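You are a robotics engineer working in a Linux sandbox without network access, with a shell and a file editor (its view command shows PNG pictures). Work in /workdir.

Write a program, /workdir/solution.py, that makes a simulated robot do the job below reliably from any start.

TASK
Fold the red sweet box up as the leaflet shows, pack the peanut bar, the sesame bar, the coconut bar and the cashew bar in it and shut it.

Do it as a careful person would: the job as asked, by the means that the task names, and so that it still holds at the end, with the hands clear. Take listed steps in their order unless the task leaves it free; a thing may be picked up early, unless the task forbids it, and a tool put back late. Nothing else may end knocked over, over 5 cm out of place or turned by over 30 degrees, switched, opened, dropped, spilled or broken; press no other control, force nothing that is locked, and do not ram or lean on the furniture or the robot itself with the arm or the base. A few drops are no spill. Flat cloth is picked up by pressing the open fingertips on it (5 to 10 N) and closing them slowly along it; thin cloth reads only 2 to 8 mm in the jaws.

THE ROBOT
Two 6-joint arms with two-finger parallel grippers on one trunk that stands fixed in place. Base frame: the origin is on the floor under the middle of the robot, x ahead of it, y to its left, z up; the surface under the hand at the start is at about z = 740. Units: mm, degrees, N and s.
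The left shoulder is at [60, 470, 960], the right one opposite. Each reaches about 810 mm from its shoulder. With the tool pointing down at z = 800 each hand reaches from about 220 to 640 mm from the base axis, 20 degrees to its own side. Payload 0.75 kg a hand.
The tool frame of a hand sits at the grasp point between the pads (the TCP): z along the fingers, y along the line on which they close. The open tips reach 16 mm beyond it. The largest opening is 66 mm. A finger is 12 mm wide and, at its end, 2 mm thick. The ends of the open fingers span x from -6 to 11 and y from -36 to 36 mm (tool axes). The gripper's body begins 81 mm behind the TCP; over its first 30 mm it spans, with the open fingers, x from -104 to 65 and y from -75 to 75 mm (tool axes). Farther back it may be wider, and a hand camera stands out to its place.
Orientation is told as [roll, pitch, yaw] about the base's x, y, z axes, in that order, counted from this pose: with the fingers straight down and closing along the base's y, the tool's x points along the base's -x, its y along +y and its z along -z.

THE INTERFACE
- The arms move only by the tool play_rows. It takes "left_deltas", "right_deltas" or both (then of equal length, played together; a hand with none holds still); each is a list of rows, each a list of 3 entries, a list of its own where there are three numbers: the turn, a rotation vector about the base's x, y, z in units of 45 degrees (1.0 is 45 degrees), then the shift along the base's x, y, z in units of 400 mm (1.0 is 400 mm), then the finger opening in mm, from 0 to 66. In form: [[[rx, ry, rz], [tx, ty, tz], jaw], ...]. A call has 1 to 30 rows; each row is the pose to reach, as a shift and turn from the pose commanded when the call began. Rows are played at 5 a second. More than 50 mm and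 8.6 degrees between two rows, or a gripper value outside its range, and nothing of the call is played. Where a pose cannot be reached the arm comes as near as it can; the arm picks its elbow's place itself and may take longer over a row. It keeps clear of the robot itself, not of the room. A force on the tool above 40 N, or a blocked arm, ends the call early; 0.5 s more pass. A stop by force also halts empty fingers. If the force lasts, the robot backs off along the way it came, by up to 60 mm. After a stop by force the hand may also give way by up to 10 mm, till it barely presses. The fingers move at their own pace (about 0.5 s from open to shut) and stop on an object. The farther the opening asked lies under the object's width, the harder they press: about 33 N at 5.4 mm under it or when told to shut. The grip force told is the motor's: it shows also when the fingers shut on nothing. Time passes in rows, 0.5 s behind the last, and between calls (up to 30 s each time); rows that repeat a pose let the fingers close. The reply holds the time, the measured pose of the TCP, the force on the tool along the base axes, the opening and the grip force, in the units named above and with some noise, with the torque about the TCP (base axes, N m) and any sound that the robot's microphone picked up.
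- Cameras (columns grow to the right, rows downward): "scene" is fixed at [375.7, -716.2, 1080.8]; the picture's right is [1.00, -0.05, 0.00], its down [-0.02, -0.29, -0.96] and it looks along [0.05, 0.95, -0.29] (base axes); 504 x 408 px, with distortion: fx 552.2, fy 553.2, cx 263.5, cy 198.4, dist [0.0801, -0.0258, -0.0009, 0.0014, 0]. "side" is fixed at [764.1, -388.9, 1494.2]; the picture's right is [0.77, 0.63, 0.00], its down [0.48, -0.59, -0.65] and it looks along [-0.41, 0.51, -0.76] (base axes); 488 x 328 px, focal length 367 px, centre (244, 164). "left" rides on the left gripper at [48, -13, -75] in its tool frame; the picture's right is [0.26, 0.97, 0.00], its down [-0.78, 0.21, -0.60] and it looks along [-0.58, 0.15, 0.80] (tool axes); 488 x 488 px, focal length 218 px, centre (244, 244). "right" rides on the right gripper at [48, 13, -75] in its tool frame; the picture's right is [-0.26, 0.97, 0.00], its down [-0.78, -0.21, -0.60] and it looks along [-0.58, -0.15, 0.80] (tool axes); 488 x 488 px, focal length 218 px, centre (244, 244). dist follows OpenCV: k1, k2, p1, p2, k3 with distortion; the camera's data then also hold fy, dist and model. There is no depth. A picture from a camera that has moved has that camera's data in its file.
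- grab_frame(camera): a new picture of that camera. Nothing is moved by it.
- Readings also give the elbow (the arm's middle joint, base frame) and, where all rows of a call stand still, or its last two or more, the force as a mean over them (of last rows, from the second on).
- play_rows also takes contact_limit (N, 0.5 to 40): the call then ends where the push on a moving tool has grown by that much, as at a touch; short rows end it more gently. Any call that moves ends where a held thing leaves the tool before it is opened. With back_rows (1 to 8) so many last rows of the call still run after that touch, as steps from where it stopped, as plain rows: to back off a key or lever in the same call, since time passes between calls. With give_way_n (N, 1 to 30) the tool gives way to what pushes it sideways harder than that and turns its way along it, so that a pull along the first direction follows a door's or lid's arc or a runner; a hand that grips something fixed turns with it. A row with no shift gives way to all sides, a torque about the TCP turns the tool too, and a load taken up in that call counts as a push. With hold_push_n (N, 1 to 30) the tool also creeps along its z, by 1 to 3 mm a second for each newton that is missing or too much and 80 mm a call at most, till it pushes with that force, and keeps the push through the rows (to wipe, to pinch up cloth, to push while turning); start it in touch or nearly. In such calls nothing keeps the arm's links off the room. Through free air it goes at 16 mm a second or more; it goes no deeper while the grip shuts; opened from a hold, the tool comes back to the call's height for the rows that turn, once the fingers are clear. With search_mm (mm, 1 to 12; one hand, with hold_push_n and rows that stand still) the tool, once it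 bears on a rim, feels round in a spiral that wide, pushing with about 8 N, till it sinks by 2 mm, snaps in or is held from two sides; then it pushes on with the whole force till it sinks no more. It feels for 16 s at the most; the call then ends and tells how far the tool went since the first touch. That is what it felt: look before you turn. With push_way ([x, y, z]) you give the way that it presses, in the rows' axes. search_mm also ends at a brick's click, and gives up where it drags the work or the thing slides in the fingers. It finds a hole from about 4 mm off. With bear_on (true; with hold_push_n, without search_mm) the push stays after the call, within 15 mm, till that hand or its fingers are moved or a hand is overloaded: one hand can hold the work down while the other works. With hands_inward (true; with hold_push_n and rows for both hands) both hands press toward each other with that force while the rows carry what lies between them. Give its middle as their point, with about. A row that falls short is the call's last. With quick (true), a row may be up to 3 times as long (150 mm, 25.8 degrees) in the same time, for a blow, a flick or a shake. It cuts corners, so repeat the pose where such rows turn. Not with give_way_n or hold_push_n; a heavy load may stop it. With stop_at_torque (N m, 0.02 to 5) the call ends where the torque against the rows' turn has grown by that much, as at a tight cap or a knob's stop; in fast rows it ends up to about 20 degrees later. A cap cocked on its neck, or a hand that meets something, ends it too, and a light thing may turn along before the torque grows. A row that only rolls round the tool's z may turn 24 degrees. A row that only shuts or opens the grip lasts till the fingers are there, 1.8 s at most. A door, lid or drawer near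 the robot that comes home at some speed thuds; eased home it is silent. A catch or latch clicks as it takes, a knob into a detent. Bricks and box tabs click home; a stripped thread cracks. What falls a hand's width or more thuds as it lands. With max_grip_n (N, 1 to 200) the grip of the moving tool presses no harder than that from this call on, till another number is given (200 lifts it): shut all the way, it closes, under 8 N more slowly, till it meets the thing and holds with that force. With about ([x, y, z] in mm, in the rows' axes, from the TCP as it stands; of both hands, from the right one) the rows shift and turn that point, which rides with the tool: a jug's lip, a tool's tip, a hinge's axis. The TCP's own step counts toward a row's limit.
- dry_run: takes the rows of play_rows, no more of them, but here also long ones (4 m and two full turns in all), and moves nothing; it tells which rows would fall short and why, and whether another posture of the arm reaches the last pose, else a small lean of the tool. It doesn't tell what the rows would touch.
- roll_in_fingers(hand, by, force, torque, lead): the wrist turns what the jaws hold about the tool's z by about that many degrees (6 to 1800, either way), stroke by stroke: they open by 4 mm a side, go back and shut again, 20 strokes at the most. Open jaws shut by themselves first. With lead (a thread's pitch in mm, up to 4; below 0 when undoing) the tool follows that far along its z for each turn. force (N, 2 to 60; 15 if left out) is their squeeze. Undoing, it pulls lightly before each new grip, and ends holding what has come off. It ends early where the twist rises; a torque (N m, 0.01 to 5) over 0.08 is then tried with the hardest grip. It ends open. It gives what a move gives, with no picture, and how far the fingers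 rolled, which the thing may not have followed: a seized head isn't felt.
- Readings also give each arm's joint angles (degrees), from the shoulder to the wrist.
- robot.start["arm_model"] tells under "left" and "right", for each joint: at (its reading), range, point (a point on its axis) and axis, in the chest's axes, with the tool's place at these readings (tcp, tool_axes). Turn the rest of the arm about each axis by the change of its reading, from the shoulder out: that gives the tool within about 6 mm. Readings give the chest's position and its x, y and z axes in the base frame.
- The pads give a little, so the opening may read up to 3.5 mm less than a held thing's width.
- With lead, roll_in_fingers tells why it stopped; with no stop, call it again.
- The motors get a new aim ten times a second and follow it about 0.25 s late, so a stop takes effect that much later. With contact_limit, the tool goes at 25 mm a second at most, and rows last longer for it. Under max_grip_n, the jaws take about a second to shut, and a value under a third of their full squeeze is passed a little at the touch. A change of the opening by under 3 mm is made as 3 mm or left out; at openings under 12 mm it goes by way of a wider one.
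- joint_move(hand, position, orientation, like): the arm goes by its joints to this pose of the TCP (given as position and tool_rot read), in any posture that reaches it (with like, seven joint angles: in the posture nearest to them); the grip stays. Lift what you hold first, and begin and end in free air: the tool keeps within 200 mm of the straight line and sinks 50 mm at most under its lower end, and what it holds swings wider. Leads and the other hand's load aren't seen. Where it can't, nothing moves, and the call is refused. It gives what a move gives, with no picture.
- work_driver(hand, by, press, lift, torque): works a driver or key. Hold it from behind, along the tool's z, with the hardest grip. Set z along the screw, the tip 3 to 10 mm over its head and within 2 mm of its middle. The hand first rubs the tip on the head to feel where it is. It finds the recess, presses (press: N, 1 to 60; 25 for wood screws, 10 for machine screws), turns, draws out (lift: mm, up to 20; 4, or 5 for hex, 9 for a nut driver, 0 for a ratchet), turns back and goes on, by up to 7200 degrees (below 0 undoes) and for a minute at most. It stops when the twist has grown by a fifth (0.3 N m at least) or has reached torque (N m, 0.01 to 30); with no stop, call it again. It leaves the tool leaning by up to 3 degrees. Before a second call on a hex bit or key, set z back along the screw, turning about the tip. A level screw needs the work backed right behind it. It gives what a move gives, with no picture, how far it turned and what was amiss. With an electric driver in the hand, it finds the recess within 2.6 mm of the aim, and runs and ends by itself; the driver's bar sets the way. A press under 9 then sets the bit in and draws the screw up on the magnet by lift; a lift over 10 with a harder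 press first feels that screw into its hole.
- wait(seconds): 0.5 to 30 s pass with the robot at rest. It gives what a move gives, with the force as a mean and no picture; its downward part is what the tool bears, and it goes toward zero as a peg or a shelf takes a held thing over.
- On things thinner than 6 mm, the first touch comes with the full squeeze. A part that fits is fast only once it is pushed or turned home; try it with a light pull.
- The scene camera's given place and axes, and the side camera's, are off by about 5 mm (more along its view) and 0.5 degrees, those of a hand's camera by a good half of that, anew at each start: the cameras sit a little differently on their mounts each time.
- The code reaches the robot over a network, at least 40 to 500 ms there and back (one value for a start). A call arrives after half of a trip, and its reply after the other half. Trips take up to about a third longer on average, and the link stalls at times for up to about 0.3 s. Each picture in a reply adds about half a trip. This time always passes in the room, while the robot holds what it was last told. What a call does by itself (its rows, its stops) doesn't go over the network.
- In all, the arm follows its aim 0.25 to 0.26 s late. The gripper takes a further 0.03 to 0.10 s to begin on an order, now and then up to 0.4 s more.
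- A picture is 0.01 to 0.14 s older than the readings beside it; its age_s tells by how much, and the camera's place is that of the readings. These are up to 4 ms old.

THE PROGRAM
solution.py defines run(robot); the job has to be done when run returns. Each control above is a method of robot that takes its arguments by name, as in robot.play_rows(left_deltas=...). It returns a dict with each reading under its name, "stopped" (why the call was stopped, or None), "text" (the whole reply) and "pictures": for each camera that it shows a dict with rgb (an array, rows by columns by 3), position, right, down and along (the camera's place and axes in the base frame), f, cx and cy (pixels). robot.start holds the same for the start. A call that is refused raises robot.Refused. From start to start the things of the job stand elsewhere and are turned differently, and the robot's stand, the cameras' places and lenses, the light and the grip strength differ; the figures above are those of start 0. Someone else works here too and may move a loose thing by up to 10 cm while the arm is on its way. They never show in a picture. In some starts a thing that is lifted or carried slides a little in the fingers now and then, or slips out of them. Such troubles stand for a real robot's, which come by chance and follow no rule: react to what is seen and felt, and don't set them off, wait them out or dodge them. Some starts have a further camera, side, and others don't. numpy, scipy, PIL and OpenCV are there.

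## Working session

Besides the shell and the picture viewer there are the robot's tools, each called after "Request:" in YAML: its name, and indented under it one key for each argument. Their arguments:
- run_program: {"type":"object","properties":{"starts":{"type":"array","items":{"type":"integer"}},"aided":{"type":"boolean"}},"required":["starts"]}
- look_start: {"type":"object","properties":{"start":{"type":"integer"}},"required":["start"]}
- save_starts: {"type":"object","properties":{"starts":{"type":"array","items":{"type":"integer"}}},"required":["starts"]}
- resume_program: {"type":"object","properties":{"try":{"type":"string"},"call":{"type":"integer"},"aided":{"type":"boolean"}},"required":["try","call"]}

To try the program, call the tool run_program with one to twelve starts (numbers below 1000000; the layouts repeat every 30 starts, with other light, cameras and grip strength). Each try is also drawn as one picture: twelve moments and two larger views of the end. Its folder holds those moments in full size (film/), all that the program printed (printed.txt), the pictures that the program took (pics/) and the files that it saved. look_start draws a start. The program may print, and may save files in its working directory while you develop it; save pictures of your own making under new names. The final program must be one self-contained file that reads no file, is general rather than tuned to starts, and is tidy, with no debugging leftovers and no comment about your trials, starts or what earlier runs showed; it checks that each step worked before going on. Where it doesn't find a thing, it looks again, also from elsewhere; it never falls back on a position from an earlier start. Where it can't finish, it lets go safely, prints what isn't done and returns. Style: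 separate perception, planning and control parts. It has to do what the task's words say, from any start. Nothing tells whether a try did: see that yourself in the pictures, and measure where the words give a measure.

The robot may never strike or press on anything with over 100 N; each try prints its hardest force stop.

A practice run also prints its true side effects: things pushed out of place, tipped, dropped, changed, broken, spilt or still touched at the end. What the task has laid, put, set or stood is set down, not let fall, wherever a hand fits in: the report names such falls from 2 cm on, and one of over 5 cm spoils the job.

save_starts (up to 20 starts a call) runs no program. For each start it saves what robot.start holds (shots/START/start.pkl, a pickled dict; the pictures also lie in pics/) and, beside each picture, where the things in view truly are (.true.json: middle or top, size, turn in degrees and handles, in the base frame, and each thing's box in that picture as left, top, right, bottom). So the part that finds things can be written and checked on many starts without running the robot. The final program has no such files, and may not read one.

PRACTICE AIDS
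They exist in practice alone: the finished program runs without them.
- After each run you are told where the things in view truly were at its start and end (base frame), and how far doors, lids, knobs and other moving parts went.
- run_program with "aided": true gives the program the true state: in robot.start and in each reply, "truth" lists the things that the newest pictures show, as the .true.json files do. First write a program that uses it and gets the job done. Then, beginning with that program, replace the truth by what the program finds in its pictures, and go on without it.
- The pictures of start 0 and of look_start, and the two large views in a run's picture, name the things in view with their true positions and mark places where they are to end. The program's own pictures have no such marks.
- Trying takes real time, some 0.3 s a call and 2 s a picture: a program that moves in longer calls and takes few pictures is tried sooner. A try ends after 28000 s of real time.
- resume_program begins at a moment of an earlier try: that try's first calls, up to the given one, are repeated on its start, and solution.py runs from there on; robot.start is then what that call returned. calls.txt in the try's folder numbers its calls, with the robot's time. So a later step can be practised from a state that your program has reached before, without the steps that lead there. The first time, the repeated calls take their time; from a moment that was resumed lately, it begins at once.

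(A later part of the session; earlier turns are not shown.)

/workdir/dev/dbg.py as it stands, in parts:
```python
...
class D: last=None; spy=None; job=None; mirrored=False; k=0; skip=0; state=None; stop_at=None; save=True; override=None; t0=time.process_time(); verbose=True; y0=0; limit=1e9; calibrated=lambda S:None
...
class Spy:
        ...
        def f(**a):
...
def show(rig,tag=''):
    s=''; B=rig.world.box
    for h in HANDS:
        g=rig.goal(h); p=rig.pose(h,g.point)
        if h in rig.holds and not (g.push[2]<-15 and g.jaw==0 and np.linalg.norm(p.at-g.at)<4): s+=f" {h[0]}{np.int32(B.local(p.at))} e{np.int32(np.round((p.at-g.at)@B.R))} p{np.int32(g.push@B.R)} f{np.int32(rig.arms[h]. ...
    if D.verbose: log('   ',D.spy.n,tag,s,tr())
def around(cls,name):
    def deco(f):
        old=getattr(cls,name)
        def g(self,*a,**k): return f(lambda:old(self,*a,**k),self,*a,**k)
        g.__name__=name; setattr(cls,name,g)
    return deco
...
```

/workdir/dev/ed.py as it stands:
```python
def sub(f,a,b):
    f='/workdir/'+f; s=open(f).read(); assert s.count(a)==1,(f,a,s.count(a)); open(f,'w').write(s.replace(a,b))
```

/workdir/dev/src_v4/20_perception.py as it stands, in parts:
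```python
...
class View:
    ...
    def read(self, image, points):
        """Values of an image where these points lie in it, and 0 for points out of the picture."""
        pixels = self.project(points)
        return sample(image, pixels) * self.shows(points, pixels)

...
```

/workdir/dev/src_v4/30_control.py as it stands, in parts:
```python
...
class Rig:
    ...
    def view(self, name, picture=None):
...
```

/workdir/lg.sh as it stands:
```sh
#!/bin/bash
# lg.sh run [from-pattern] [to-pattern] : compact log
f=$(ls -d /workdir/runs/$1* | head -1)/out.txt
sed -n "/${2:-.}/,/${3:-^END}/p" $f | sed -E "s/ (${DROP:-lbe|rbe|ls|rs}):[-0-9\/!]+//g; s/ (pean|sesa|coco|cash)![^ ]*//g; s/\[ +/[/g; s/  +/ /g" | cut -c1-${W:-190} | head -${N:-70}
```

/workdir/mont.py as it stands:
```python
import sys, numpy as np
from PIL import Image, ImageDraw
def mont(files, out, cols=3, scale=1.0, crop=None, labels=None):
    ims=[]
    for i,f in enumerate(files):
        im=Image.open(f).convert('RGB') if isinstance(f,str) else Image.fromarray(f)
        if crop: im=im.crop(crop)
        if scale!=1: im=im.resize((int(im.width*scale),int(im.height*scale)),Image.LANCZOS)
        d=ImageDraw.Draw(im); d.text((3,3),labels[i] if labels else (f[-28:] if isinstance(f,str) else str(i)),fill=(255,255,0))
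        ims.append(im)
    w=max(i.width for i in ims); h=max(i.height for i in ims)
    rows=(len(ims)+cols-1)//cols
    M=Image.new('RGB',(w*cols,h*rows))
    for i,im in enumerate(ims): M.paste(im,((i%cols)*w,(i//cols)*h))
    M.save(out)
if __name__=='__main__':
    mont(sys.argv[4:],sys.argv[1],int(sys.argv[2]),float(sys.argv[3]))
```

```bash
cd /workdir && cat src/70_job.py dev/dbg.py
```

```text
class Skills(Folds):
    """Adds the handling of the bars, which are soft and are gripped lightly."""

    def hover(self, name, goal):
        """Bring a hand over a bar and see it from there; returns the grasp and where the bar is."""
        bar = self.bars.pop(name)
        try:
            for _ in range(3):
                grasp = choose_grasp(self.world, bar, goal, self.room())
                if not grasp:
                    raise Trouble(f"no hand can take the {name}")
                self.bars[name] = bar
                self.travel(grasp.hand, grasp.taking(bar).shifted(45 * UP), within=4)
                del self.bars[name]
                found = find_bar([self.rig.view(grasp.hand), self.rig.view("scene")], name, bar)
                if not found:
                    raise Trouble(f"the {name} is not where it was")
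                if found.off(bar) < 15:
                    return grasp, Bar(*found.p, bar.yaw + wrap(found.yaw - bar.yaw, 180))
                bar = found
            raise Trouble(f"the {name} does not lie still")
        finally:
            self.bars[name] = bar

    def has_bar(self, hand):
        return abs(self.rig.arms[hand].gap - BAR[1]) < 6

    def lay_down(self, hand, pose):
        self.rig.move({hand: pose.shifted(3 * UP)}, 20, within=1.2)
        self.follow(hand, [pose.but(push=-3 * UP)], step=3)
        opened = pose.but(jaw=BAR[1] + 7, load=None)
        self.rig.move({hand: [opened] * 3 + [opened.shifted(60 * UP)]}, 20, max_grip_n=200)

    def move_bar(self, name, goal):
        """Take a bar and lay it down; goal() tells where, as the box is then seen."""
        rig = self.rig
        grasp, bar = self.hover(name, goal())
        hand, take, held = grasp.hand, grasp.taking(bar), grasp.holding(bar)
        rig.move({hand: [take.shifted(18 * UP), take]}, 15, within=2)
        if rig.pose(hand).at[2] > take.at[2] + 5:
            raise Trouble(f"the fingers do not get down beside the {name}")
        rig.move({hand: [take.but(jaw=0)] * 7}, free=False, max_grip_n=5)
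        if not self.has_bar(hand):
            raise Trouble(f"the fingers missed the {name}")
        del self.bars[name]
        above = UP * (56 if goal().p[2] > TABLE else 28)
        try:
            rig.move({hand: held.shifted(26 * UP)}, 15)
            self.travel(hand, grasp.laying(goal()).shifted(above), within=4)
        except Trouble:
            if self.has_bar(hand):
                self.travel(hand, held.shifted(26 * UP))
                self.lay_down(hand, held)
            raise
        if not self.has_bar(hand):
            raise Trouble(f"the {name} slipped from the fingers")
        views = [rig.view(hand), rig.view("scene")]
        carried = Bar(*rig.pose(hand).at - grasp.HEIGHT * UP, goal().yaw)
        found = find_bar(views[:1], name, carried, 0.25)
        slid = carried.R[:, 0] * (carried.R[:, 0] @ (found.p - carried.p) if found and found.off(carried) < 30 else 0)
        self.world.update(views, [])
        place = grasp.laying(goal()).shifted(-slid)
        if place.shifted(above).off(rig.goal(hand)) > 6:
            self.travel(hand, place.shifted(above), within=4)
        self.lay_down(hand, place)
        self.bars[name] = goal()

    def park(self, name, area, later):
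        """Lay a bar on bare table outside the work area, from where it can be packed in the box as that is later."""
        bar, others = self.bars[name], np.vstack([BALL, *(b.outline() for n, b in self.bars.items() if n != name)])
        hands = [hand for hand in HANDS if best_grasp(self.world, hand, bar, bar, self.room())]
        spots = [spot for spot in parking_spots(bar, (area, self.cluttered, others[:, :2]), (22, 12, 34))
                 if any(SIGN[hand] * spot.p[1] > -100 for hand in hands)]
        for spot in spots[:20]:
            if (choose_grasp(self.world, bar, spot, self.room())
                    and choose_grasp(self.world, spot, slot(later, 0), Room(later, others), 10)):
                return self.move_bar(name, lambda: spot)
        between_hands = Bar(310, 0, TABLE + CARD, 90)
        if len(hands) == 1 and self.box["right side"] < 20 and cKDTree(others).query(between_hands.outline())[0].min() > 20:
            return self.move_bar(name, lambda: between_hands)
        raise Trouble(f"there is no room to put the {name} aside")


# ======================================================================= the job

class Job:
    """The steps in their order, each looked at before the next one."""

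    SLOTS = (62, -62, 21, -21)

    def __init__(self, robot):
        self.skills = Skills(Rig(robot))
        self.stations, self.to_do = [], ["fold the box", "pack the four bars", "shut the lid"]

    @property
    def box(self):
        return self.skills.box

    def attempt(self, action, *arguments):
        """Run an action; if it goes wrong, let go.  Tells whether it ran to its end."""
        try:
            action(*arguments)
            return True
        except Trouble as trouble:
            print(f"Trouble in {action.__name__}: {trouble}")
            self.skills.let_go()
            return False

    def achieve(self, least, action, *arguments, watch=()):
        """Repeat an action, a little more strongly each time, until the creases are seen at these angles or more."""
        def short():
            return [name for name, angle in least.items() if self.box[name] < angle]

        creases, more = [name for name in (*least, *watch) if name in PANELS], 0
        for _ in range(5):
            if more > 2 or (more and not short()):
                break
            self.make_ready()
            more += self.attempt(action, *arguments, more)
            self.skills.look(creases)
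            if short():
                self.skills.look(creases, thorough=True)
        if short() or not more:
            raise Trouble("these creases do not stay folded: " + ", ".join(least))

    def make_ready(self):
        """Get the bars out of the way and the box to its place, also when someone has moved either."""
        skills, station = self.skills, self.stations[0]
        for _ in range(14):
            area = work_area(self.box, self.stations)
            near = cKDTree(area)
            in_the_way = [name for name, bar in skills.bars.items() if len(self.stations) > 1
                          and near.query(bar.outline()[:, :2])[0].min() < 10]
            if in_the_way:
                skills.let_go()
                if not self.attempt(skills.park, in_the_way[0], area, self.stations[-1].box):
                    skills.survey()
            elif not station.holds(self.box):
                skills.let_go()
                self.attempt(skills.carry if self.box["right side"] > 60 else skills.drag, station.place)
            else:
                return
            skills.look()
        raise Trouble("the box cannot be brought to a place where it can be folded")

    def fold(self):
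        skills, self.stations = self.skills, stations(self.box)
        self.achieve({"left side": 7, "right side": 7}, skills.break_edges)
        for hand in ("right", "left"):
            self.achieve({hand + " side": 78}, skills.raise_side, hand, watch=(hand + " front ear", hand + " back ear"))
        for hand in HANDS:
            self.achieve({hand + " front ear": 62, hand + " back ear": 62}, skills.fold_ears, hand)
        del self.stations[0]
        self.achieve({"front": 7}, skills.tip_base)
        self.achieve({"curl": 45}, skills.crease_inner_wall, watch=("front", "inner"))
        self.achieve({"front": 42}, skills.raise_front, watch=("inner",))
        for _ in range(3):
            self.achieve({"front": 82}, skills.lock_front, watch=("top", "inner"))
            if skills.rig.clicked:
                break
        for name, angle in (("front", 89.3), ("top", 86), ("inner", 93), ("left side", 89), ("right side", 89),
                            ("left front ear", 89.5), ("right front ear", 89.5)):
            skills.world.expect(name, angle, 1)
        self.achieve({"back": 32}, skills.raise_back, watch=("lid", "flap"))
        del self.stations[0]
        for side in HANDS:
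            self.achieve({side + " wing": 50}, skills.fold_wing, side, watch=("back", "lid"))
            self.achieve({side + " wing": 88}, skills.double_wing, side, watch=("back", "lid"))
        self.achieve({"flap": 48}, skills.fold_flap, watch=("back", "lid"))

    def packed(self):
        """The bars that were last seen inside the box, with their places across it."""
        spots = {name: self.box.local(self.skills.bars[name].p) for name in self.skills.seen}
        return {name: v for name, (u, v, w) in spots.items() if abs(u) < 45 and abs(v) < 88 and w < 25}

    def pack(self):
        skills = self.skills
        for _ in range(12):
            packed = self.packed()
            loose = [name for name in HUES if name not in packed]
            if not loose:
                return
            if loose[0] not in skills.bars:
                skills.survey()
                if loose[0] not in skills.bars:
                    raise Trouble(f"the {loose[0]} is not to be seen")
                continue
            self.make_ready()
            v = max(self.SLOTS, key=lambda v: min([30] + [abs(v - other) for other in packed.values()]))
            moved = self.attempt(skills.move_bar, loose[0], lambda: slot(self.box, v))
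            skills.look(("back", "lid"))
            if not moved or not set(self.packed()) >= {loose[0], *packed}:
                skills.survey()
        raise Trouble("not all bars could be laid in the box")

    def run(self):
        self.skills.get_bearings()
        for part in (self.fold, self.pack, self.shut):
            part()
            del self.to_do[0]

    def shut(self):
        self.achieve({"back": 83, "lid": 83}, self.skills.shut_lid)


def run(robot):
    rig = Rig(robot)
    blanks = find_blank([rig.view(name, robot.start["pictures"][name]) for name in ("scene", *HANDS)])
    job = Job(Mirror(robot) if blanks and blanks[0].p[1] > 0 else robot)
    try:
        job.run()
        print("The box is folded, packed and shut.")
    except Trouble as trouble:
        print(f"Giving up, because {trouble}. Not done: {', '.join(job.to_do)}.")
        try:
            job.skills.let_go()
        except Trouble as further:
            print(f"A hand could not draw back: {further}")
import pickle,time,traceback,base64
np.set_printoptions(precision=1,suppress=True,linewidth=220)
def log(*a): open('out.txt','a').write(' '.join(f'{x:.1f}' if isinstance(x,float) else str(x) for x in a)+'\n')
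def print(*a): log('PRINT',*a)
SHORT={'front wall':'front','wall top':'top','inner wall':'inner','back wall':'back','lid flap':'flap','left lid wing':'left wing','right lid wing':'right wing'}
def ab(n): return ''.join(w[0] for w in n.split()) if ' ' in n else n
def swap(n): return ' '.join(OTHER.get(w,w) for w in n.split())
class D: last=None; spy=None; job=None; mirrored=False; k=0; skip=0; state=None; stop_at=None; save=True; override=None; t0=time.process_time(); verbose=True; y0=0; limit=1e9; calibrated=lambda S:None
class Stop(Exception): pass
class Spy:
    """wraps the real robot: counts calls, keeps truth, logs odd lines"""
    def __init__(s,robot,n=0): s.r=robot; s.start=robot.start; s.Refused=robot.Refused; s.n=n; s.T={}; s.t=0; s.note(robot.start); D.spy=s
    def note(s,r):
        s.t=r.get('time_s',s.t)
        for t in r.get('truth') or []:
            n=t['name'].replace('red sweet box','').strip(); n=SHORT.get(n,n) or 'box'; s.T[n]=dict(t,n=s.n)
    def __getattr__(s,k):
        def f(**a):
            if s.t>D.limit: raise Stop()
            try: r=getattr(s.r,k)(**a)
            except s.Refused as e: s.n+=1; log('  !refused',s.n,str(e)[:200]); raise
            s.n+=1; s.note(r)
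            ex=[l[:110] for l in r['text'].split('\n') if l and not l.startswith(('time_s','left_','right_','chest','left joints allow','right joints allow','taken','stops so far'))]
            if r['stopped'] and 'left the tool' in r['stopped'] and not any('ound' in l for l in ex): log('  !slip',s.n)
            elif ex or r['stopped']: log('  !call',s.n,'stopped',r['stopped'],ex)
            return r
        return f
def truth(since=None):
    """angles, box (x,y,yaw), bars, in the program's frame, from replies since this call"""
    s=D.spy; since=s.n if since is None else since; m=-1 if D.mirrored else 1; T={n:t for n,t in s.T.items() if t['n']>=since}
    A={(swap(n) if D.mirrored else n):t['now'] for n,t in T.items() if n in PANELS and 'now' in t}
    b=T.get('box'); box=b and (b['centre'][0],m*b['centre'][1],m*wrap(b['yaw']+90),b.get('tilt'))
    return A,box,{n:(t['centre'][0],m*t['centre'][1],t['centre'][2],m*t['yaw'],t.get('tilt')) for n,t in T.items() if n in HUES}
def tr(since=None):
    A,b,_=truth(since); return ' '.join(f'{ab(n)}:{A[n]:.0f}' for n in PANELS if abs(A.get(n,0))>0.7)+(f' box({b[0]:.0f},{b[1]:.0f},{b[2]:.0f})'+(f' TILT{b[3]}' if b[3] else '') if b else '')
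def compare(S,since,tag):
    A,b,bars=truth(since); B=S.box; s=''
    for n in list(PANELS)[1:]:
        if abs(B[n])>2 or abs(A.get(n,0))>2:
            e=B[n]-A[n] if n in A else 0
            if n in ('top','inner') and 'top' in A and 'inner' in A: e=(B['curl']-A['top']-A['inner'])*(n=='inner')
            s+=f' {ab(n)}:{B[n]:.0f}'+(f'/{A[n]:.0f}'+'!'*int(abs(e)>6) if n in A else '')
    s+=f' box({B.p[0]:.0f},{B.p[1]:.0f},{B.yaw:.0f})'+(f'/({b[0]:.0f},{b[1]:.0f},{b[2]:.0f})' if b else '')
    for n,bar in S.bars.items():
        if n in bars:
            t=bars[n]; e=np.hypot(bar.p[0]-t[0],bar.p[1]-t[1]); a=wrap(bar.yaw-t[3],180)
            if e>6 or abs(a)>8 or t[4]: s+=f' {n[:4]}!{e:.0f}mm,{a:.0f}deg,tilt{t[4]}'
    s+=''.join(f' {n[:4]}?' for n in HUES if n not in S.seen)
    log(D.spy.n,tag,s)
    if D.override:
        for n,a in A.items():
            if n!='base' and abs(B[n]-a)>D.override and not (n in('top','inner') and abs(B['curl']-A.get('top',B['top'])-A.get('inner',B['inner']))<D.override): S.world.expect(n,a,1); log('   override',n)
def show(rig,tag=''):
    s=''; B=rig.world.box
    for h in HANDS:
        g=rig.goal(h); p=rig.pose(h,g.point)
        if h in rig.holds and not (g.push[2]<-15 and g.jaw==0 and np.linalg.norm(p.at-g.at)<4): s+=f" {h[0]}{np.int32(B.local(p.at))} e{np.int32(np.round((p.at-g.at)@B.R))} p{np.int32(g.push@B.R)} f{np.int32(rig.arms[h].force@B.R)} g{rig.arms[h].gap:.0f}"
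    if D.verbose: log('   ',D.spy.n,tag,s,tr())
def around(cls,name):
    def deco(f):
        old=getattr(cls,name)
        def g(self,*a,**k): return f(lambda:old(self,*a,**k),self,*a,**k)
        g.__name__=name; setattr(cls,name,g)
    return deco
def plain(o):
    if isinstance(o,(Pose,Bar,Chain,Arm,World,Station,Box)): return ('@',type(o).__name__,plain(o.__dict__))
    if isinstance(o,dict): return {k:plain(v) for k,v in o.items()}
    if isinstance(o,list): return [plain(v) for v in o]
    return o
def unplain(o):
    if isinstance(o,tuple) and len(o)==3 and isinstance(o[0],str) and o[0]=='@':
        C=globals()[o[1]]; x=C.__new__(C); x.__dict__.update(unplain(o[2])); return x
    if isinstance(o,dict): return {k:unplain(v) for k,v in o.items()}
    if isinstance(o,list): return [unplain(v) for v in o]
    return o
def checkpoint(job):
    S=job.skills; r=S.rig
    if D.save: pickle.dump(plain(dict(n=D.spy.n,k=D.k,y0=D.y0,mirrored=D.mirrored,job={k:v for k,v in job.__dict__.items() if k!='skills'},skills={k:v for k,v in S.__dict__.items() if k not in('rig','world')},rig={k:v for k,v in r.__dict__.items() if k not in('robot','reply')})),open(f'{D.spy.n}.ck','wb'))
def apply_state(job,d):
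    d=unplain(pickle.loads(d)); job.__dict__.update(d['job']); job.skills.__dict__.update(d['skills']); job.skills.rig.__dict__.update(d['rig']); job.skills.world=job.skills.rig.world
@around(Job,'__init__')
def _(go,job,robot): D.mirrored=isinstance(robot,Mirror); go(); D.job=job; log('mirrored',D.mirrored)
def stage(go,job,name):
    if name==D.last:
        if D.k<D.skip: return
        log('=== again'); return go()
    D.k+=1; D.last=name
    if D.k<D.skip: return
    if D.k==D.skip: apply_state(job,D.state)
    if D.stop_at and D.k>=D.stop_at: checkpoint(job); raise Stop()
    log(f'=== {D.k} {name} n={D.spy.n} t={D.spy.t:.0f} cpu={time.process_time()-D.t0:.0f}'); return go()
@around(Job,'achieve')
def _(go,job,least,action,*a,**k): return stage(go,job,action.__name__+' '+' '.join(map(str,a)))
@around(Job,'pack')
def _(go,job): return stage(go,job,'pack')
@around(Job,'attempt')
def _(go,job,action,*a):
    checkpoint(job); log(D.spy.n,'>>',action.__name__,*[x for x in a if isinstance(x,(str,int)) or np.size(x)==3]); return go()
@around(Moves,'get_bearings')
def _(go,S):
    if D.skip: return
    go(); D.y0=S.box.p[1]; compare(S,0,'bearings'); log('  errors',S.world.x[:6],S.world.x[18:24]); D.calibrated(S)
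@around(Moves,'look')
def _(go,S,creases=(),thorough=False):
    n=D.spy.n+1; go(); compare(S,n,f'look{"+"*thorough} m{D.matches}')
@around(Moves,'survey')
def _(go,S,views=None):
    go(); log(D.spy.n,'survey',{n[:4]:(int(b.p[0]),int(b.p[1]),int(b.p[2]),int(b.yaw)) for n,b in S.bars.items()})
    if D.save: pickle.dump(S.cluttered,open(f'clutter{D.spy.n}.pkl','wb'))
@around(World,'update')
def _(go,W,views,names):
    if D.save: pickle.dump(dict(n=D.spy.n,ids=[v.id for v in views],names=names,x=W.x,cov=W.cov),open('updates.pkl','ab'))
    D.matches=go(); return D.matches
D.snap=()
def snap(S):
    if any(f.name in D.snap for f in traceback.extract_stack()):
        for c in ('scene',*HANDS): S.rig.view(c)
@around(Rig,'call')
def _(go,rig,control,**a):
    ok=go()
    if D.save: pickle.dump(dict(n=D.spy.n,stopped=rig.reply['stopped'],hands=[h for h in HANDS if h+'_deltas' in a],holds=list(rig.holds),arms={h:dict(q=x.q,force=x.force,torque=x.torque,command=x.command,offset=x.offset,gap=x.gap,grip=x.grip) for h,x in rig.arms.items()}),open('calls.pkl','ab'))
    return ok
@around(Moves,'dwell')
def _(go,S,seconds=7): go(); show(S.rig,'dwell')
@around(Moves,'drive')
def _(go,S,*a,**k): f=go(); show(S.rig,'drive'); return f
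@around(Moves,'follow')
def _(go,S,*a,**k):
    go()
    if D.verbose>1 and not any(f.name=='drive' for f in traceback.extract_stack(limit=6)): show(S.rig,'follow'); snap(S)
D.views=0
@around(Rig,'view')
def _(go,rig,name,picture=None):
    v=go(); v.id=D.views; D.views+=1
    if D.save and D.job: pickle.dump(dict(id=v.id,name=name,pic=dict(rgb=np.ascontiguousarray(v.rgb),position=v.told_eye,right=v.told_R[:,0],down=v.told_R[:,1],along=v.told_R[:,2],f=v.focal[0],fy=v.focal[1],cx=v.centre[0]+.5,cy=v.centre[1]+.5,dist=v.dist),q=v.q,gap=v.gap,x=rig.world.x,cov=rig.world.cov,T=truth(),n=D.spy.n,qs={h:(a.q,a.gap) for h,a in rig.arms.items()},bars=plain(D.job.skills.bars),chains={h:a.chain.__dict__ for h,a in rig.arms.items()}),open('views.pkl','ab'))
    return v
def check_rows(rig,rows,free):
    W=rig.world; B=W.box; msg=''; bars=[b.outline() for b in D.job.skills.bars.values()]; tree=cKDTree(np.vstack(bars+[BALL]))
    for h,ps in rows.items():
        q=rig.arms[h].q; worst={}; q4=999; o=OTHER[h]
        for k,p in enumerate(ps):
            q,miss=W.joints(h,p.tcp,p.R,q); q4=min(q4,abs(q[4]))
            if k%2 and k!=len(ps)-1: continue
            P=p.outline()
            d={'stand':np.maximum(P[:,0]-STAND_FRONT,P[:,2]-STAND_TOP).min()-8,'table':P[-len(GRIPPER):,2].min()-TABLE-10,'hand':cKDTree((rows[o][k] if o in rows else rig.goal(o)).outline()).query(P,distance_upper_bound=80)[0].min()-15,'leaflet':np.maximum(612+0.55*(P[:,2]-TABLE)-P[:,0],abs(P[:,1]-D.y0)-190).min()}
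            if p.jaw!=Grasp.OPENING and p.load is None and abs(p.jaw-BAR[1]-7)>.1 and not any(f.name=='move_bar' for f in traceback.extract_stack(limit=7)): d['bar']=tree.query(P,distance_upper_bound=30)[0].min()-5
            if free and k>2: d.update({n:x+1.4 for n,x in zip(PANELS,B.distances(P))})
            for n,x in d.items(): worst[n]=min(worst.get(n,1e9),x)
            m=np.minimum(q-W.chains[h].limits[0],W.chains[h].limits[1]-q); j=f'limit{m.argmin()}'; worst[j]=min(worst.get(j,1e9),m.min()-4)
        bad={ab(n):round(float(x)) for n,x in worst.items() if x<-.5}
        if q4<12: bad['q4']=round(q4)
        if bad: msg+=f' {h} {bad}'
    if msg: log('   ? call',D.spy.n+1,[f.name for f in traceback.extract_stack() if f.name in vars(Folds) or f.name in vars(Moves) or f.name in vars(Skills)][-2:],msg)
_run=run
def run(robot):
    try:
        if CK and robot.start['time_s']>1:
            t=min(CK,key=lambda t:abs(t-robot.start['time_s'])); log('resumed at',robot.start['time_s'],'with',CK[t][0],t)
            D.state=base64.b64decode(CK[t][1]); d=pickle.loads(D.state); D.skip=d['k']; robot=Spy(robot,d['n'])
            robot.start={**pickle.loads(base64.b64decode(MODEL)),**robot.start}; D.y0=d.get('y0',0)
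            job=Job(Mirror(robot) if d['mirrored'] else robot); apply_state(job,D.state); job.run(); log('DONE')
        else: _run(Spy(robot))
    except Stop: log('STOPPED as planned')
    except Exception: log(traceback.format_exc())
    log(f'END n={D.spy.n} t={D.spy.t:.0f} cpu={time.process_time()-D.t0:.0f}')
```

```bash
cd /workdir && N=60 W=220 DROP="lbe|rbe|ls|rs|lfe|rfe|front|top|inner" ./lg.sh 049 "shut_lid" ; ls runs/049_start21 | head -50; cat dev/x31.py | head -80
```

```text
=== 17 shut_lid n=635 t=1283 cpu=37
635 >> shut_lid 0
 644 follow r[26 -10 76] e[1 5 6] p[0 0 0] f[6 -6 7] g55 back:91 lid:46 flap:60 lw:98 box(335,-0,-84)
 645 dwell r[25 -10 75] e[0 5 6] p[0 0 0] f[5 -5 6] g55 back:91 lid:48 flap:60 lw:98 box(335,-0,-84)
650 look m273 back:94/91 lid:46/49 flap:57/60 lw:104/98! rw:99/93 box(339,-1,-84)/(335,-0,-84) pean? sesa? coco?
 668 drive l[-44 0 44] e[0 0 1] p[0 0 -2] f[-5 -3 14] g0 r[13 -14 48] e[-3 1 3] p[0 0 0] f[4 -4 2] g49 back:87 lid:93 flap:-33 box(335,7,-84)
 669 dwell l[-43 0 43] e[0 0 1] p[0 0 -2] f[-6 -2 13] g0 r[13 -14 48] e[-3 1 3] p[0 0 0] f[3 -3 3] g49 back:87 lid:94 flap:-36 box(335,6,-84)
678 look m276 back:107/52! lid:-14/56! flap:71/2! lw:104/96! rw:99/91! box(340,6,-84)/(335,7,-85) pean? coco?
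 override back
 override lid
 override flap
689 look+ m732 back:53/52 lid:56/56 flap:2/2 lw:99/96 rw:98/91! box(340,6,-84)/(335,7,-85)
689 >> carry [340. -10. -83.]
 698 follow r[18 -102 22] e[1 0 -3] p[0 0 0] f[-14 8 -5] g2 back:23 lid:79 flap:18 rw:91 box(336,-4,-81)
705 look m297 back:50/28! lid:57/54 flap:2/8 lw:99/96 rw:96/91 box(344,-18,-80)/(337,-4,-81)
 override back
705 >> shut_lid 1
PRINT Trouble in shut_lid: the box has been moved
714 look m480 back:28/28 lid:56/54 flap:3/8 lw:100/96 rw:95/91 box(341,-5,-81)/(337,-4,-81)
723 look+ m657 back:27/28 lid:57/54 flap:4/8 lw:101/96 rw:94/91 box(341,-5,-81)/(337,-4,-81)
723 >> shut_lid 1
 !call 731 stopped stopped in row 14 (left hand): the force on the tool passed its limit at 40 N (the readings are from after the stop); the commanded pose is now the measured one ['stopped in row 14 (left hand): the for
PRINT Trouble in shut_lid: stopped in row 14 (left hand): the force on the tool passed its limit at 40 N (the readings are from after the stop); the commanded pose is now the measured one
740 look m465 back:47/38! lid:42/55! flap:4/8 lw:101/96 rw:94/90 box(342,-1,-81)/(337,1,-81)
 override lid
749 look+ m729 back:36/38 lid:58/55 flap:4/8 lw:100/96 rw:94/90 box(343,-0,-81)/(337,1,-81)
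749 >> shut_lid 1
 !call 760 stopped stopped in row 11 (left hand): the force on the tool passed its limit at 41 N (the readings are from after the stop); the commanded pose is now the measured one ['stopped in row 11 (left hand): the for
PRINT Trouble in shut_lid: stopped in row 11 (left hand): the force on the tool passed its limit at 41 N (the readings are from after the stop); the commanded pose is now the measured one
769 look m511 back:42/38 lid:52/55 flap:4/8 lw:100/96 rw:93/90 box(344,4,-81)/(339,5,-81)
778 look+ m779 back:37/38 lid:57/55 flap:5/8 lw:100/96 rw:93/90 box(344,4,-81)/(339,5,-81)
778 >> carry [340. -10. -83.]
 787 follow r[8 -105 23] e[-1 1 -2] p[0 0 0] f[-14 7 -6] g2 back:37 lid:55 flap:8 rw:90 box(337,-7,-81)
794 look m511 back:36/37 lid:57/55 flap:5/8 lw:100/96 rw:94/90 box(342,-8,-82)/(337,-7,-81)
794 >> shut_lid 1
 !call 801 stopped stopped in row 11 (left hand): the force on the tool passed its limit at 41 N (the readings are from after the stop); the commanded pose is now the measured one ['stopped in row 11 (left hand): the for
PRINT Trouble in shut_lid: stopped in row 11 (left hand): the force on the tool passed its limit at 41 N (the readings are from after the stop); the commanded pose is now the measured one
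810 look m516 back:41/38 lid:52/55 flap:4/8 lw:99/95 rw:93/88 box(344,-3,-82)/(339,-2,-82)
819 look+ m751 back:37/38 lid:58/55 flap:5/8 lw:99/95 rw:92/88 box(344,-3,-82)/(339,-2,-82)
Traceback (most recent call last):
 File "solution.py", line 2380, in run
 job=Job(Mirror(robot) if d['mirrored'] else robot); apply_state(job,D.state); job.run(); log('DONE')
 ~~~~~~~^^
 File "solution.py", line 2200, in run
 part()
 ~~~~^^
 File "solution.py", line 2204, in shut
 self.achieve({"back": 83, "lid": 83}, self.skills.shut_lid)
 ~~~~~~~~~~~~^^^^^^^^^^^^^^^^^^^^^^^^^^^^^^^^^^^^^^^^^^^^^^^
 File "solution.py", line 2281, in g
 def g(self,*a,**k): return f(lambda:old(self,*a,**k),self,*a,**k)
 ~^^^^^^^^^^^^^^^^^^^^^^^^^^^^^^^^^^^^^
 File "solution.py", line 2312, in _
 def _(go,job,least,action,*a,**k): return stage(go,job,action.__name__+' '+' '.join(map(str,a)))
 ~~~~~^^^^^^^^^^^^^^^^^^^^^^^^^^^^^^^^^^^^^^^^^^^^^^^^^
 File "solution.py", line 2310, in stage
 log(f'=== {D.k} {name} n={D.spy.n} t={D.spy.t:.0f} cpu={time.process_time()-D.t0:.0f}'); return go()
 ~~^^
 File "solution.py", line 2281, in <lambda>
 def g(self,*a,**k): return f(lambda:old(self,*a,**k),self,*a,**k)
327.ck
402.ck
445.ck
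462.ck
479.ck
496.ck
507.ck
533.ck
556.ck
577.ck
598.ck
616.ck
635.ck
689.ck
705.ck
723.ck
749.ck
778.ck
794.ck
calls.pkl
calls.txt
film
film.png
out.txt
pics
printed.txt
solution.py
updates.pkl
views.pkl
ALL=('right','side','scene')
def back_up(S):
    rig=S.rig; h='right'; o='left'; box=S.box; U=box.R[:,0]
    def wall(box): return Pose(box.at(-59.2,0,22),box.R@leaning(0,180,90))
    S.pinch(o,wall(box),30); end=box.state.copy(); end[[0,1,5]]=398,0,-83
    S.follow(o,[wall(Box(end))],step=15)
    for n,v in zip(('x','y','yaw'),end[[0,1,5]]): S.world.expect(n,v,3)
    S.look(('right','scene')); box=S.box; hold=wall(box); U=box.R[:,0]
    S.follow(o,[hold.turned(box.at(-64,0,0),-box.R[:,1]*a).but(push=-2*UP) for a in (3,6.5)])
    def grip(k,l,pull=0,lag=0):
        p=on_panel(box.folded({'back':k,'lid':l,'flap':-lag}),'flap',231,-35,1.5,leaning(90,0,90)); return p.but(push=-pull*p.R[:,2])
    def under(k,l,depth,tilt,jaw=44):
        R=box.R@leaning(tilt,0,90); return Pose(box.folded({'back':k,'lid':l}).at(251.2,-35,0,'flap')+depth*R[:,2],R,jaw,pad(-np.sign(R[2,1]),jaw))
    a=Pose(box.at(240,-35,6),box.R@leaning(44,0,90),66); a=a.but(point=pad(-np.sign(a.R[2,1]),66))
    S.go(h,a.shifted(26*U),back=20); S.follow(h,[a,a.shifted(10*UP)],step=8)
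    S.leave(o,jaw=30,back=45); S.press(o,10,45,box.yaw+180,tilt=27,force=22)
    S.follow(h,[under(9,7,16,48,56),under(16,10,19,54),under(23,13,20,54)],step=8)
    S.follow(h,[under(23,13,20,54,j) for j in (30,18,8)]+[grip(23,13)]*3); S.note('pinched')
    for k,l,T,lag in ((38,16,6,6),(54,19,8,12),(72,20,8,16),(86,19,7,18)):
        S.follow(h,[grip(k,l,T,lag)],step=12); snap(rig,'side'); S.note(f'{k},{l}')
    S.dwell(); S.follow(h,[grip(70,14,0,8),grip(50,9)],step=15); S.leave(h,jaw=30,back=40); S.look(ALL,{'back':49,'lid':9})
def wing(S,side,to=118):
    rig=S.rig; h='right'; s=SIGN[side]; n=side+' wing'; box=S.box
    R=leaning(90,s*10,s*10+90)
    def grip(a): return on_panel(box.folded({n:a}),n,190,s*120,1.5,R)
    grip=S.handy(h,grip,0,to); S.pinch(h,grip(0)); S.note('pinched'); S.follow(h,[grip(a) for a in angles(0,to)]); S.dwell(); snap(rig,'side',h); S.note('held')
    S.follow(h,[grip(a) for a in angles(to,to*.6)]); S.leave(h,jaw=20,back=45); S.look(ALL,{n:69})
def wing_v(S,side,to=154,r=25):
    rig=S.rig; h='right'; s=SIGN[side]; n=side+' wing'; box=S.box
    def grip(a):
        B=box.folded({n:a}); return straddling(B,('lid',183,s*(97.1-r)),(n,183,s*(97.1+r)),-B.axes[INDEX['lid']][:,0],0,B.axes[INDEX['lid']][:,2])
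    grip=S.handy(h,grip,box[n],to); V=box.R[:,1]; F=-s*3*V
    S.go(h,grip(box[n]-20),back=35)
    for a in (110,135,152,to):
        F=S.drive(h,[grip(a)],V,F,most=12)
    snap(rig,'side'); S.note(f'{a} F{F@V:.1f}')
    S.dwell(); rig.move({h:[grip(120),grip(85)]},step=8,free=False); S.leave(h,jaw=56,back=45); S.look(ALL,{n:90})
def hold_front(S,h,force=20,v=25):
    box=S.box; p=Pose(box.at(-59,v,45),box.R@leaning(38,180,90))
    S.go(h,p.shifted(6*UP),within=2); S.rig.move({h:[p,p.but(push=-force*UP)]},step=4,free=False)
def flap(S,to=100):
    rig=S.rig; h='right'; S.unpress('left'); hold_front(S,'left'); box=S.box; k0=box['back']
    def grip(a): return on_panel(box.folded({'back':k0-7*min(1,a/to),'flap':a}),'flap',229,-30,1.5,leaning(90,0,90))
    S.pinch(h,grip(0)); S.follow(h,[grip(a) for a in angles(0,to)],step=10); S.dwell(); snap(rig,'side',h); S.note('held')
    S.follow(h,[grip(a) for a in angles(to,to*.56)],step=10); S.leave(h,jaw=26,back=40); S.look(ALL,{'flap':56,'back':43,'lid':9})
def bar_at(rig,name):
    if type(rig.robot.r).__name__=='Fake': return {'cashew':(554,-292,40),'coconut':(255,-311,60),'peanut':(338,253,-105),'sesame':(494,212,89)}[name]
    snap(rig,'scene'); t=rig.robot.T[name+' bar']; return t['centre'][0]-2.5,t['centre'][1],t['yaw']
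def move_bar(S,h,name,to,floor=TABLE,opening=52,grab=9):
    rig=S.rig; x,y,yaw=bar_at(rig,name); far=cKDTree([[0,0,9999]])
    def at(x,y,yaw,lean,z=TABLE): return Pose((x,y,z+grab),leaning(lean,yaw,yaw),opening)
    def worth(ab):
        e=min(ease(S.world,h,[p],far) for p in ab)
        return -999 if e<0 else min(e,25)-0.03*abs(posture(S.world,h,ab[0])-posture(S.world,h,ab[1]))[5]-20*(1+ab[0].R[2,2])
    a,b=max(((at(x,y,yaw+i,t),at(to[0],to[1],to[2]+j,t,floor)) for i in (0,180) for j in (0,180) for t in (0,12,-12,22,-22)),key=worth)
    S.go(h,a.shifted(22*UP),back=30,within=1.5); rig.move({h:[a]},step=10); show(rig,'at bar',[h]); rig.move({h:[a.but(jaw=0)]*7},free=False,max_grip_n=5)
    S.follow(h,[a.but(jaw=0).shifted(62*UP)],step=25); b=b.but(jaw=0)
    S.go(h,b.shifted(3*UP),via=56*UP); S.follow(h,[b.but(push=-3*UP)],step=3); S.note('down')
    rig.move({h:[b.but(jaw=40)]*3+[b.but(jaw=40).shifted(70*UP)]},step=20,max_grip_n=200); log(name,S.box.local(vec(*bar_at(rig,name)[:2],TABLE)))
def pack(S):
    S.unpress('left'); S.look(ALL)
    for h,name,v in (('left','sesame',62),('left','peanut',21.5),('right','coconut',-62),('right','cashew',-20.5)):
        p=S.box.at(1.6,v); move_bar(S,h,name,(p[0],p[1],S.box.yaw),TABLE+3)
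def close(S,v=-15):
    rig=S.rig; h='right'; o='left'; S.rest(h); hold_front(S,o); S.look(ALL); box=S.box; k0,l0,f0=box['back'],box['lid'],box['flap']; U=box.R[:,0]
    def state(k,l,f=f0): return box.folded({'back':k,'lid':l,'flap':f})
    def tip(k,l,s,tilt,jaw):
        R=box.R@leaning(tilt,0,90); return Pose(state(k,l).at(103.4+s,v,0,'lid'),R,jaw,pad(np.sign(R[2,1]),jaw))
    def both(k,l,s=47):
        B=state(k,l); d=(B.at(103.4+s,v,0,'lid')-B.at(103.4-11,v,0,'back'))@box.R
        return tip(k,l,s,np.arctan2(d[2],-d[0])/DEG,np.linalg.norm(d))
    a=tip(k0,l0,88,76,0).shifted(-4*box.axes[INDEX['lid']][:,2]); S.go(h,a.shifted(-6*box.axes[INDEX['lid']][:,2]),back=40)
    for p in (tip(60,8,82,68,0).shifted(3*U),tip(82,12,66,58,0).shifted(2*U),tip(88,28,54,52,20),tip(88,44,48,48,45),both(88,56)):
        S.follow(h,[p],step=10); snap(rig,'side'); S.note('raise')
    S.dwell(4); S.unpress(o,box.R@vec(-50,0,35)); S.look(('left','side','scene'),{'back':88,'lid':56}); checkpoint(rig,'half'); tuck(S,v)
def tuck(S,v=-15):
    rig=S.rig; h='right'; o='left'; box=S.box; U=box.R[:,0]; l0,f0=box['lid'],box['flap']; k0=box['back']
    def state(k,l,f=f0): return box.folded({'back':k,'lid':l,'flap':f})
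    def both(k,l,s=47):
        B=state(k,l); A=B.at(103.4+s,v,0,'lid'); d=(A-B.at(103.4-11,v,0,'back'))@box.R; R=box.R@leaning(np.arctan2(d[2],-d[0])/DEG,0,90); jaw=np.linalg.norm(d)
```

```bash
cd /workdir && cat dev/see.py dev/util.py; sed -n 630,720p runs/049_start21/calls.txt | cut -c1-100 | tr '\n' ';'
```

```text
"""python3 dev/see.py run camera n1,n2.. [scale] [x0,y0,x1,y1] [draw]: montage of the views taken at/after these call numbers"""
exec(open('/workdir/dev/util.py').read())
d=last_run() if sys.argv[1]=='last' else (glob.glob(f'/workdir/runs/{sys.argv[1]}')+glob.glob(f'/workdir/runs/{sys.argv[1]}_*'))[0]
V=load_views(d); ims=[]; labs=[]; scale=float(sys.argv[4]) if len(sys.argv)>4 else 1
for cam in sys.argv[2].split(','):
    for n in sys.argv[3].split(','):
        r=min((r for r in V if r['name']==cam),key=lambda r:abs(r['n']-int(n))); W,v=revive(r)
        im=draw(W.box,v,scale) if 'draw' in sys.argv else cv2.resize((255*(v.rgb/255.)**0.75).astype(np.uint8),None,fx=scale,fy=scale,interpolation=cv2.INTER_CUBIC)
        if len(sys.argv)>5 and ',' in sys.argv[5]:
            x0,y0,x1,y1=[int(float(a)*scale) for a in sys.argv[5].split(',')]; im=im[y0:y1,x0:x1]
        ims.append(np.ascontiguousarray(im)); labs.append(f"{cam} {r['n']}")
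mont(ims,'/workdir/tmp/see.png',min(len(ims),max(1,1500//ims[0].shape[1])),labels=labs)
import sys,pickle,glob,json,time,os
sys.path.insert(0,'/workdir')
from mont import mont
for _f in sorted(glob.glob('/workdir/src/[0-8]*.py')): exec(compile(open(_f).read(),_f,'exec'))
np.set_printoptions(precision=2,suppress=True,linewidth=220)
K6=[0,1,3,4,5,6]
def draw(box,v,scale=1,gamma=0.8):
    im=cv2.resize((255*(v.rgb/255.)**gamma).astype(np.uint8),None,fx=scale,fy=scale).copy(); k=RIM[:,0].astype(int)
    n=box.axes[k][:,:,2]; P=np.einsum('nij,nj->ni',box.axes[k][:,:,:2],RIM[:,1:3])+box.origins[k]; P=P+n*CARD*(((v.eye-P)*n).sum(1)>0)[:,None]
    vis=(box.first_hit(v.eye,P-v.eye)[1]>1-2/np.linalg.norm(P-v.eye,axis=1))&((P-v.eye)@v.R[:,2]>20)
    for p in (v.project(P[vis])+.5)*scale-.5: cv2.circle(im,(int(round(p[0])),int(round(p[1]))),max(0,int(scale)-1),(0,255,255),-1)
    return im
def start_views(s):
    d=pickle.load(open(f'/workdir/shots/{s}/start.pkl','rb'))
    ch={h:Chain(d['arm_model'][h],d['chest position'],d['chest axes']) for h in HANDS}
    vs=[View(n,p) for n,p in d['pictures'].items()]
    for v in vs:
        if v.name in HANDS:
            o,a=camera_mount(v.name); R=v.told_R@a.T; v.q=ch[v.name].solve(v.told_eye-R@o,R,ch[v.name].at)[0]; v.gap=66
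    T={}
    for f in glob.glob(f'/workdir/shots/{s}/pics/*.true.json'):
        for t in json.load(open(f))['things']: T[t['name']]=t
    return d,ch,vs,T
def load_views(d):
    out=[]
    with open(d+'/views.pkl','rb') as f:
        while True:
            try: out.append(pickle.load(f))
            except EOFError: return out
def revive(r):
    ch={}
    for h,c in r['chains'].items(): ch[h]=Chain.__new__(Chain); ch[h].__dict__.update(c)
    W=World(ch); W.x=r['x'].copy(); W.cov=r['cov'].copy(); v=View(r['name'],r['pic']); v.q=r['q']; v.gap=r['gap']; W.place(v)
    for h,(q,g) in r['qs'].items(): v.cover(W.parts(h,q,g)[:2 if h==v.name else None])
    return W,v
def last_run(): return sorted(glob.glob('/workdir/runs/*'))[-1]
def load_states(d):
    out=[]
    with open(d+'/states.pkl','rb') as f:
        while True:
            try: out.append(pickle.load(f))
            except EOFError: return out
630 1277.4 s play_rows;631 1277.5 s grab_frame;632 1283.0 s play_rows;633 1283.1 s grab_frame;634 1283.4 s grab_frame;635 1283.7 s grab_frame;636 1288.2 s play_rows;637 1288.3 s grab_frame;638 1288.6 s grab_frame;639 1290.3 s play_rows;640 1292.8 s play_rows;641 1296.7 s play_rows;642 1298.2 s play_rows;643 1299.8 s play_rows;644 1304.7 s play_rows;645 1309.3 s wait;646 1312.8 s play_rows;647 1313.0 s grab_frame;648 1315.8 s play_rows;649 1315.9 s grab_frame;650 1316.1 s grab_frame;651 1321.4 s play_rows;652 1322.8 s play_rows;653 1324.5 s play_rows;654 1325.9 s play_rows;655 1327.2 s play_rows;656 1328.3 s play_rows;657 1329.9 s play_rows;658 1331.4 s play_rows;659 1332.7 s play_rows;660 1333.9 s play_rows;661 1334.7 s play_rows;662 1336.4 s play_rows;663 1338.5 s play_rows;664 1339.8 s play_rows;665 1340.9 s play_rows;666 1341.9 s play_rows;667 1342.8 s play_rows;668 1343.9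 s play_rows;669 1351.5 s wait;670 1354.4 s play_rows;671 1356.4 s play_rows;672 1356.6 s grab_frame;673 1356.8 s grab_frame;674 1359.6 s play_rows;675 1362.7 s play_rows;676 1362.8 s grab_frame;677 1363.2 s grab_frame;678 1363.4 s grab_frame;679 1369.0 s grab_frame;680 1369.2 s grab_frame;681 1372.8 s play_rows;682 1376.3 s play_rows;683 1376.5 s grab_frame;684 1376.7 s grab_frame;685 1380.4 s play_rows;686 1383.9 s play_rows;687 1384.0 s grab_frame;688 1384.2 s grab_frame;689 1384.5 s grab_frame;690 1394.3 s play_rows;691 1394.5 s grab_frame;692 1394.7 s grab_frame;693 1396.5 s play_rows;694 1397.9 s play_rows;695 1399.4 s play_rows;696 1400.8 s play_rows;697 1402.1 s play_rows;698 1403.2 s play_rows;699 1406.0 s play_rows;700 1406.2 s grab_frame;701 1408.2 s play_rows;702 1415.3 s play_rows;703 1415.5 s grab_frame;704 1415.7 s grab_frame;705 1415.9 s grab_frame;706 1420.7 s play_rows;707 1420.8 s grab_frame;708 1421.0 s grab_frame;709 1421.4 s grab_frame;710 1424.6 s play_rows;711 1426.5 s play_rows;712 1426.6 s grab_frame;713 1426.9 s grab_frame;714 1427.1 s grab_frame;715 1432.4 s play_rows;716 1436.2 s play_rows;717 1436.3 s grab_frame;718 1436.5 s grab_frame;719 1440.1 s play_rows;720 1443.6 s play_rows;
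```

```bash
cd /workdir && sed -n 80,110p dev/x31.py; python3 - <<'E'
exec(open('dev/ed.py').read())
sub('dev/dbg.py',"""@around(Moves,'dwell')""","""D.trace=()
@around(Rig,'move')
def _(go,rig,*a,**k):
    go(); st=[f.name for f in traceback.extract_stack()]
    if any(n in D.trace for n in st) and not {'look','way','travel'}&set(st):
        for c in D.cams: rig.view(c)
        show(rig,'move')
D.cams=('scene','left','right')
@around(Moves,'dwell')""")
E
cat dev/ed.py; python3 dev/see.py 049_start21 scene,left,right 650,678 1.0 draw
```

```text
        B=state(k,l); A=B.at(103.4+s,v,0,'lid'); d=(A-B.at(103.4-11,v,0,'back'))@box.R; R=box.R@leaning(np.arctan2(d[2],-d[0])/DEG,0,90); jaw=np.linalg.norm(d)
        return Pose(A,R,jaw,pad(np.sign(R[2,1]),jaw))
    def guide(k,l,f,r=19): return Pose(state(k,l,f).at(218.9+r,0,-1,'flap'),box.R@leaning(48,180,90))
    a=guide(k0,l0,f0); S.go(o,a.shifted(-6*box.axes[INDEX['flap']][:,2]),back=35); snap(rig,'side',o)
    for l,f,F in ((l0,f0+15,3),(l0,f0+30,5),(l0+4,102,6),(70,104,6),(77,102,6),(82,98,6)):
        D=-state(88,l).axes[INDEX['lid']][:,0]
        rig.move({o:[guide(88,l,f).but(push=F*D)],h:[both(88,l).but(push=-F*U)]},step=5,swing=4,free=False); snap(rig,'side'); S.note(f'{l:.0f},{f:.0f}')
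    snap(rig,o,'scene'); S.leave(o,back=30); snap(rig,'side',o); S.note('left off')
    p=Pose(box.at(-42,0,45),box.R@leaning(40,180,90)); S.go(o,p.shifted(24*UP),within=2); rig.sounds=[]
    for F in (3,10,18):
        rig.move({o:[p.but(push=-F*UP)],h:[both(90,90).but(push=-(3+F/4)*U)]},step=5,swing=4,free=False); S.dwell(1.5); snap(rig,'side'); show(rig,f'F{F}')
    checkpoint(rig,'pressed'); S.dwell(); S.leave(h,back=50); snap(rig,'side'); S.note('right off'); S.unpress(o); S.look(ALL); S.dwell(15); S.look(ALL)
def experiment(rig):
    S=Skills(rig)
    if CK is None: S.look((),{'left side':88,'right side':88,'front':90,'top':85,'inner':95,'back':45,'lid':5,'left wing':83,'right wing':87,**{a+b:85 for a in HANDS for b in (' front ear',' back ear')}}); S.press('left',10,45,S.box.yaw+180,tilt=27)
    for side in HANDS: log(side); wing_v(S,side,168)
    checkpoint(rig,'wings'); flap(S,108); checkpoint(rig,'flap'); pack(S); checkpoint(rig,'packed'); close(S)
def sub(f,a,b):
    f='/workdir/'+f; s=open(f).read(); assert s.count(a)==1,(f,a,s.count(a)); open(f,'w').write(s.replace(a,b))
```

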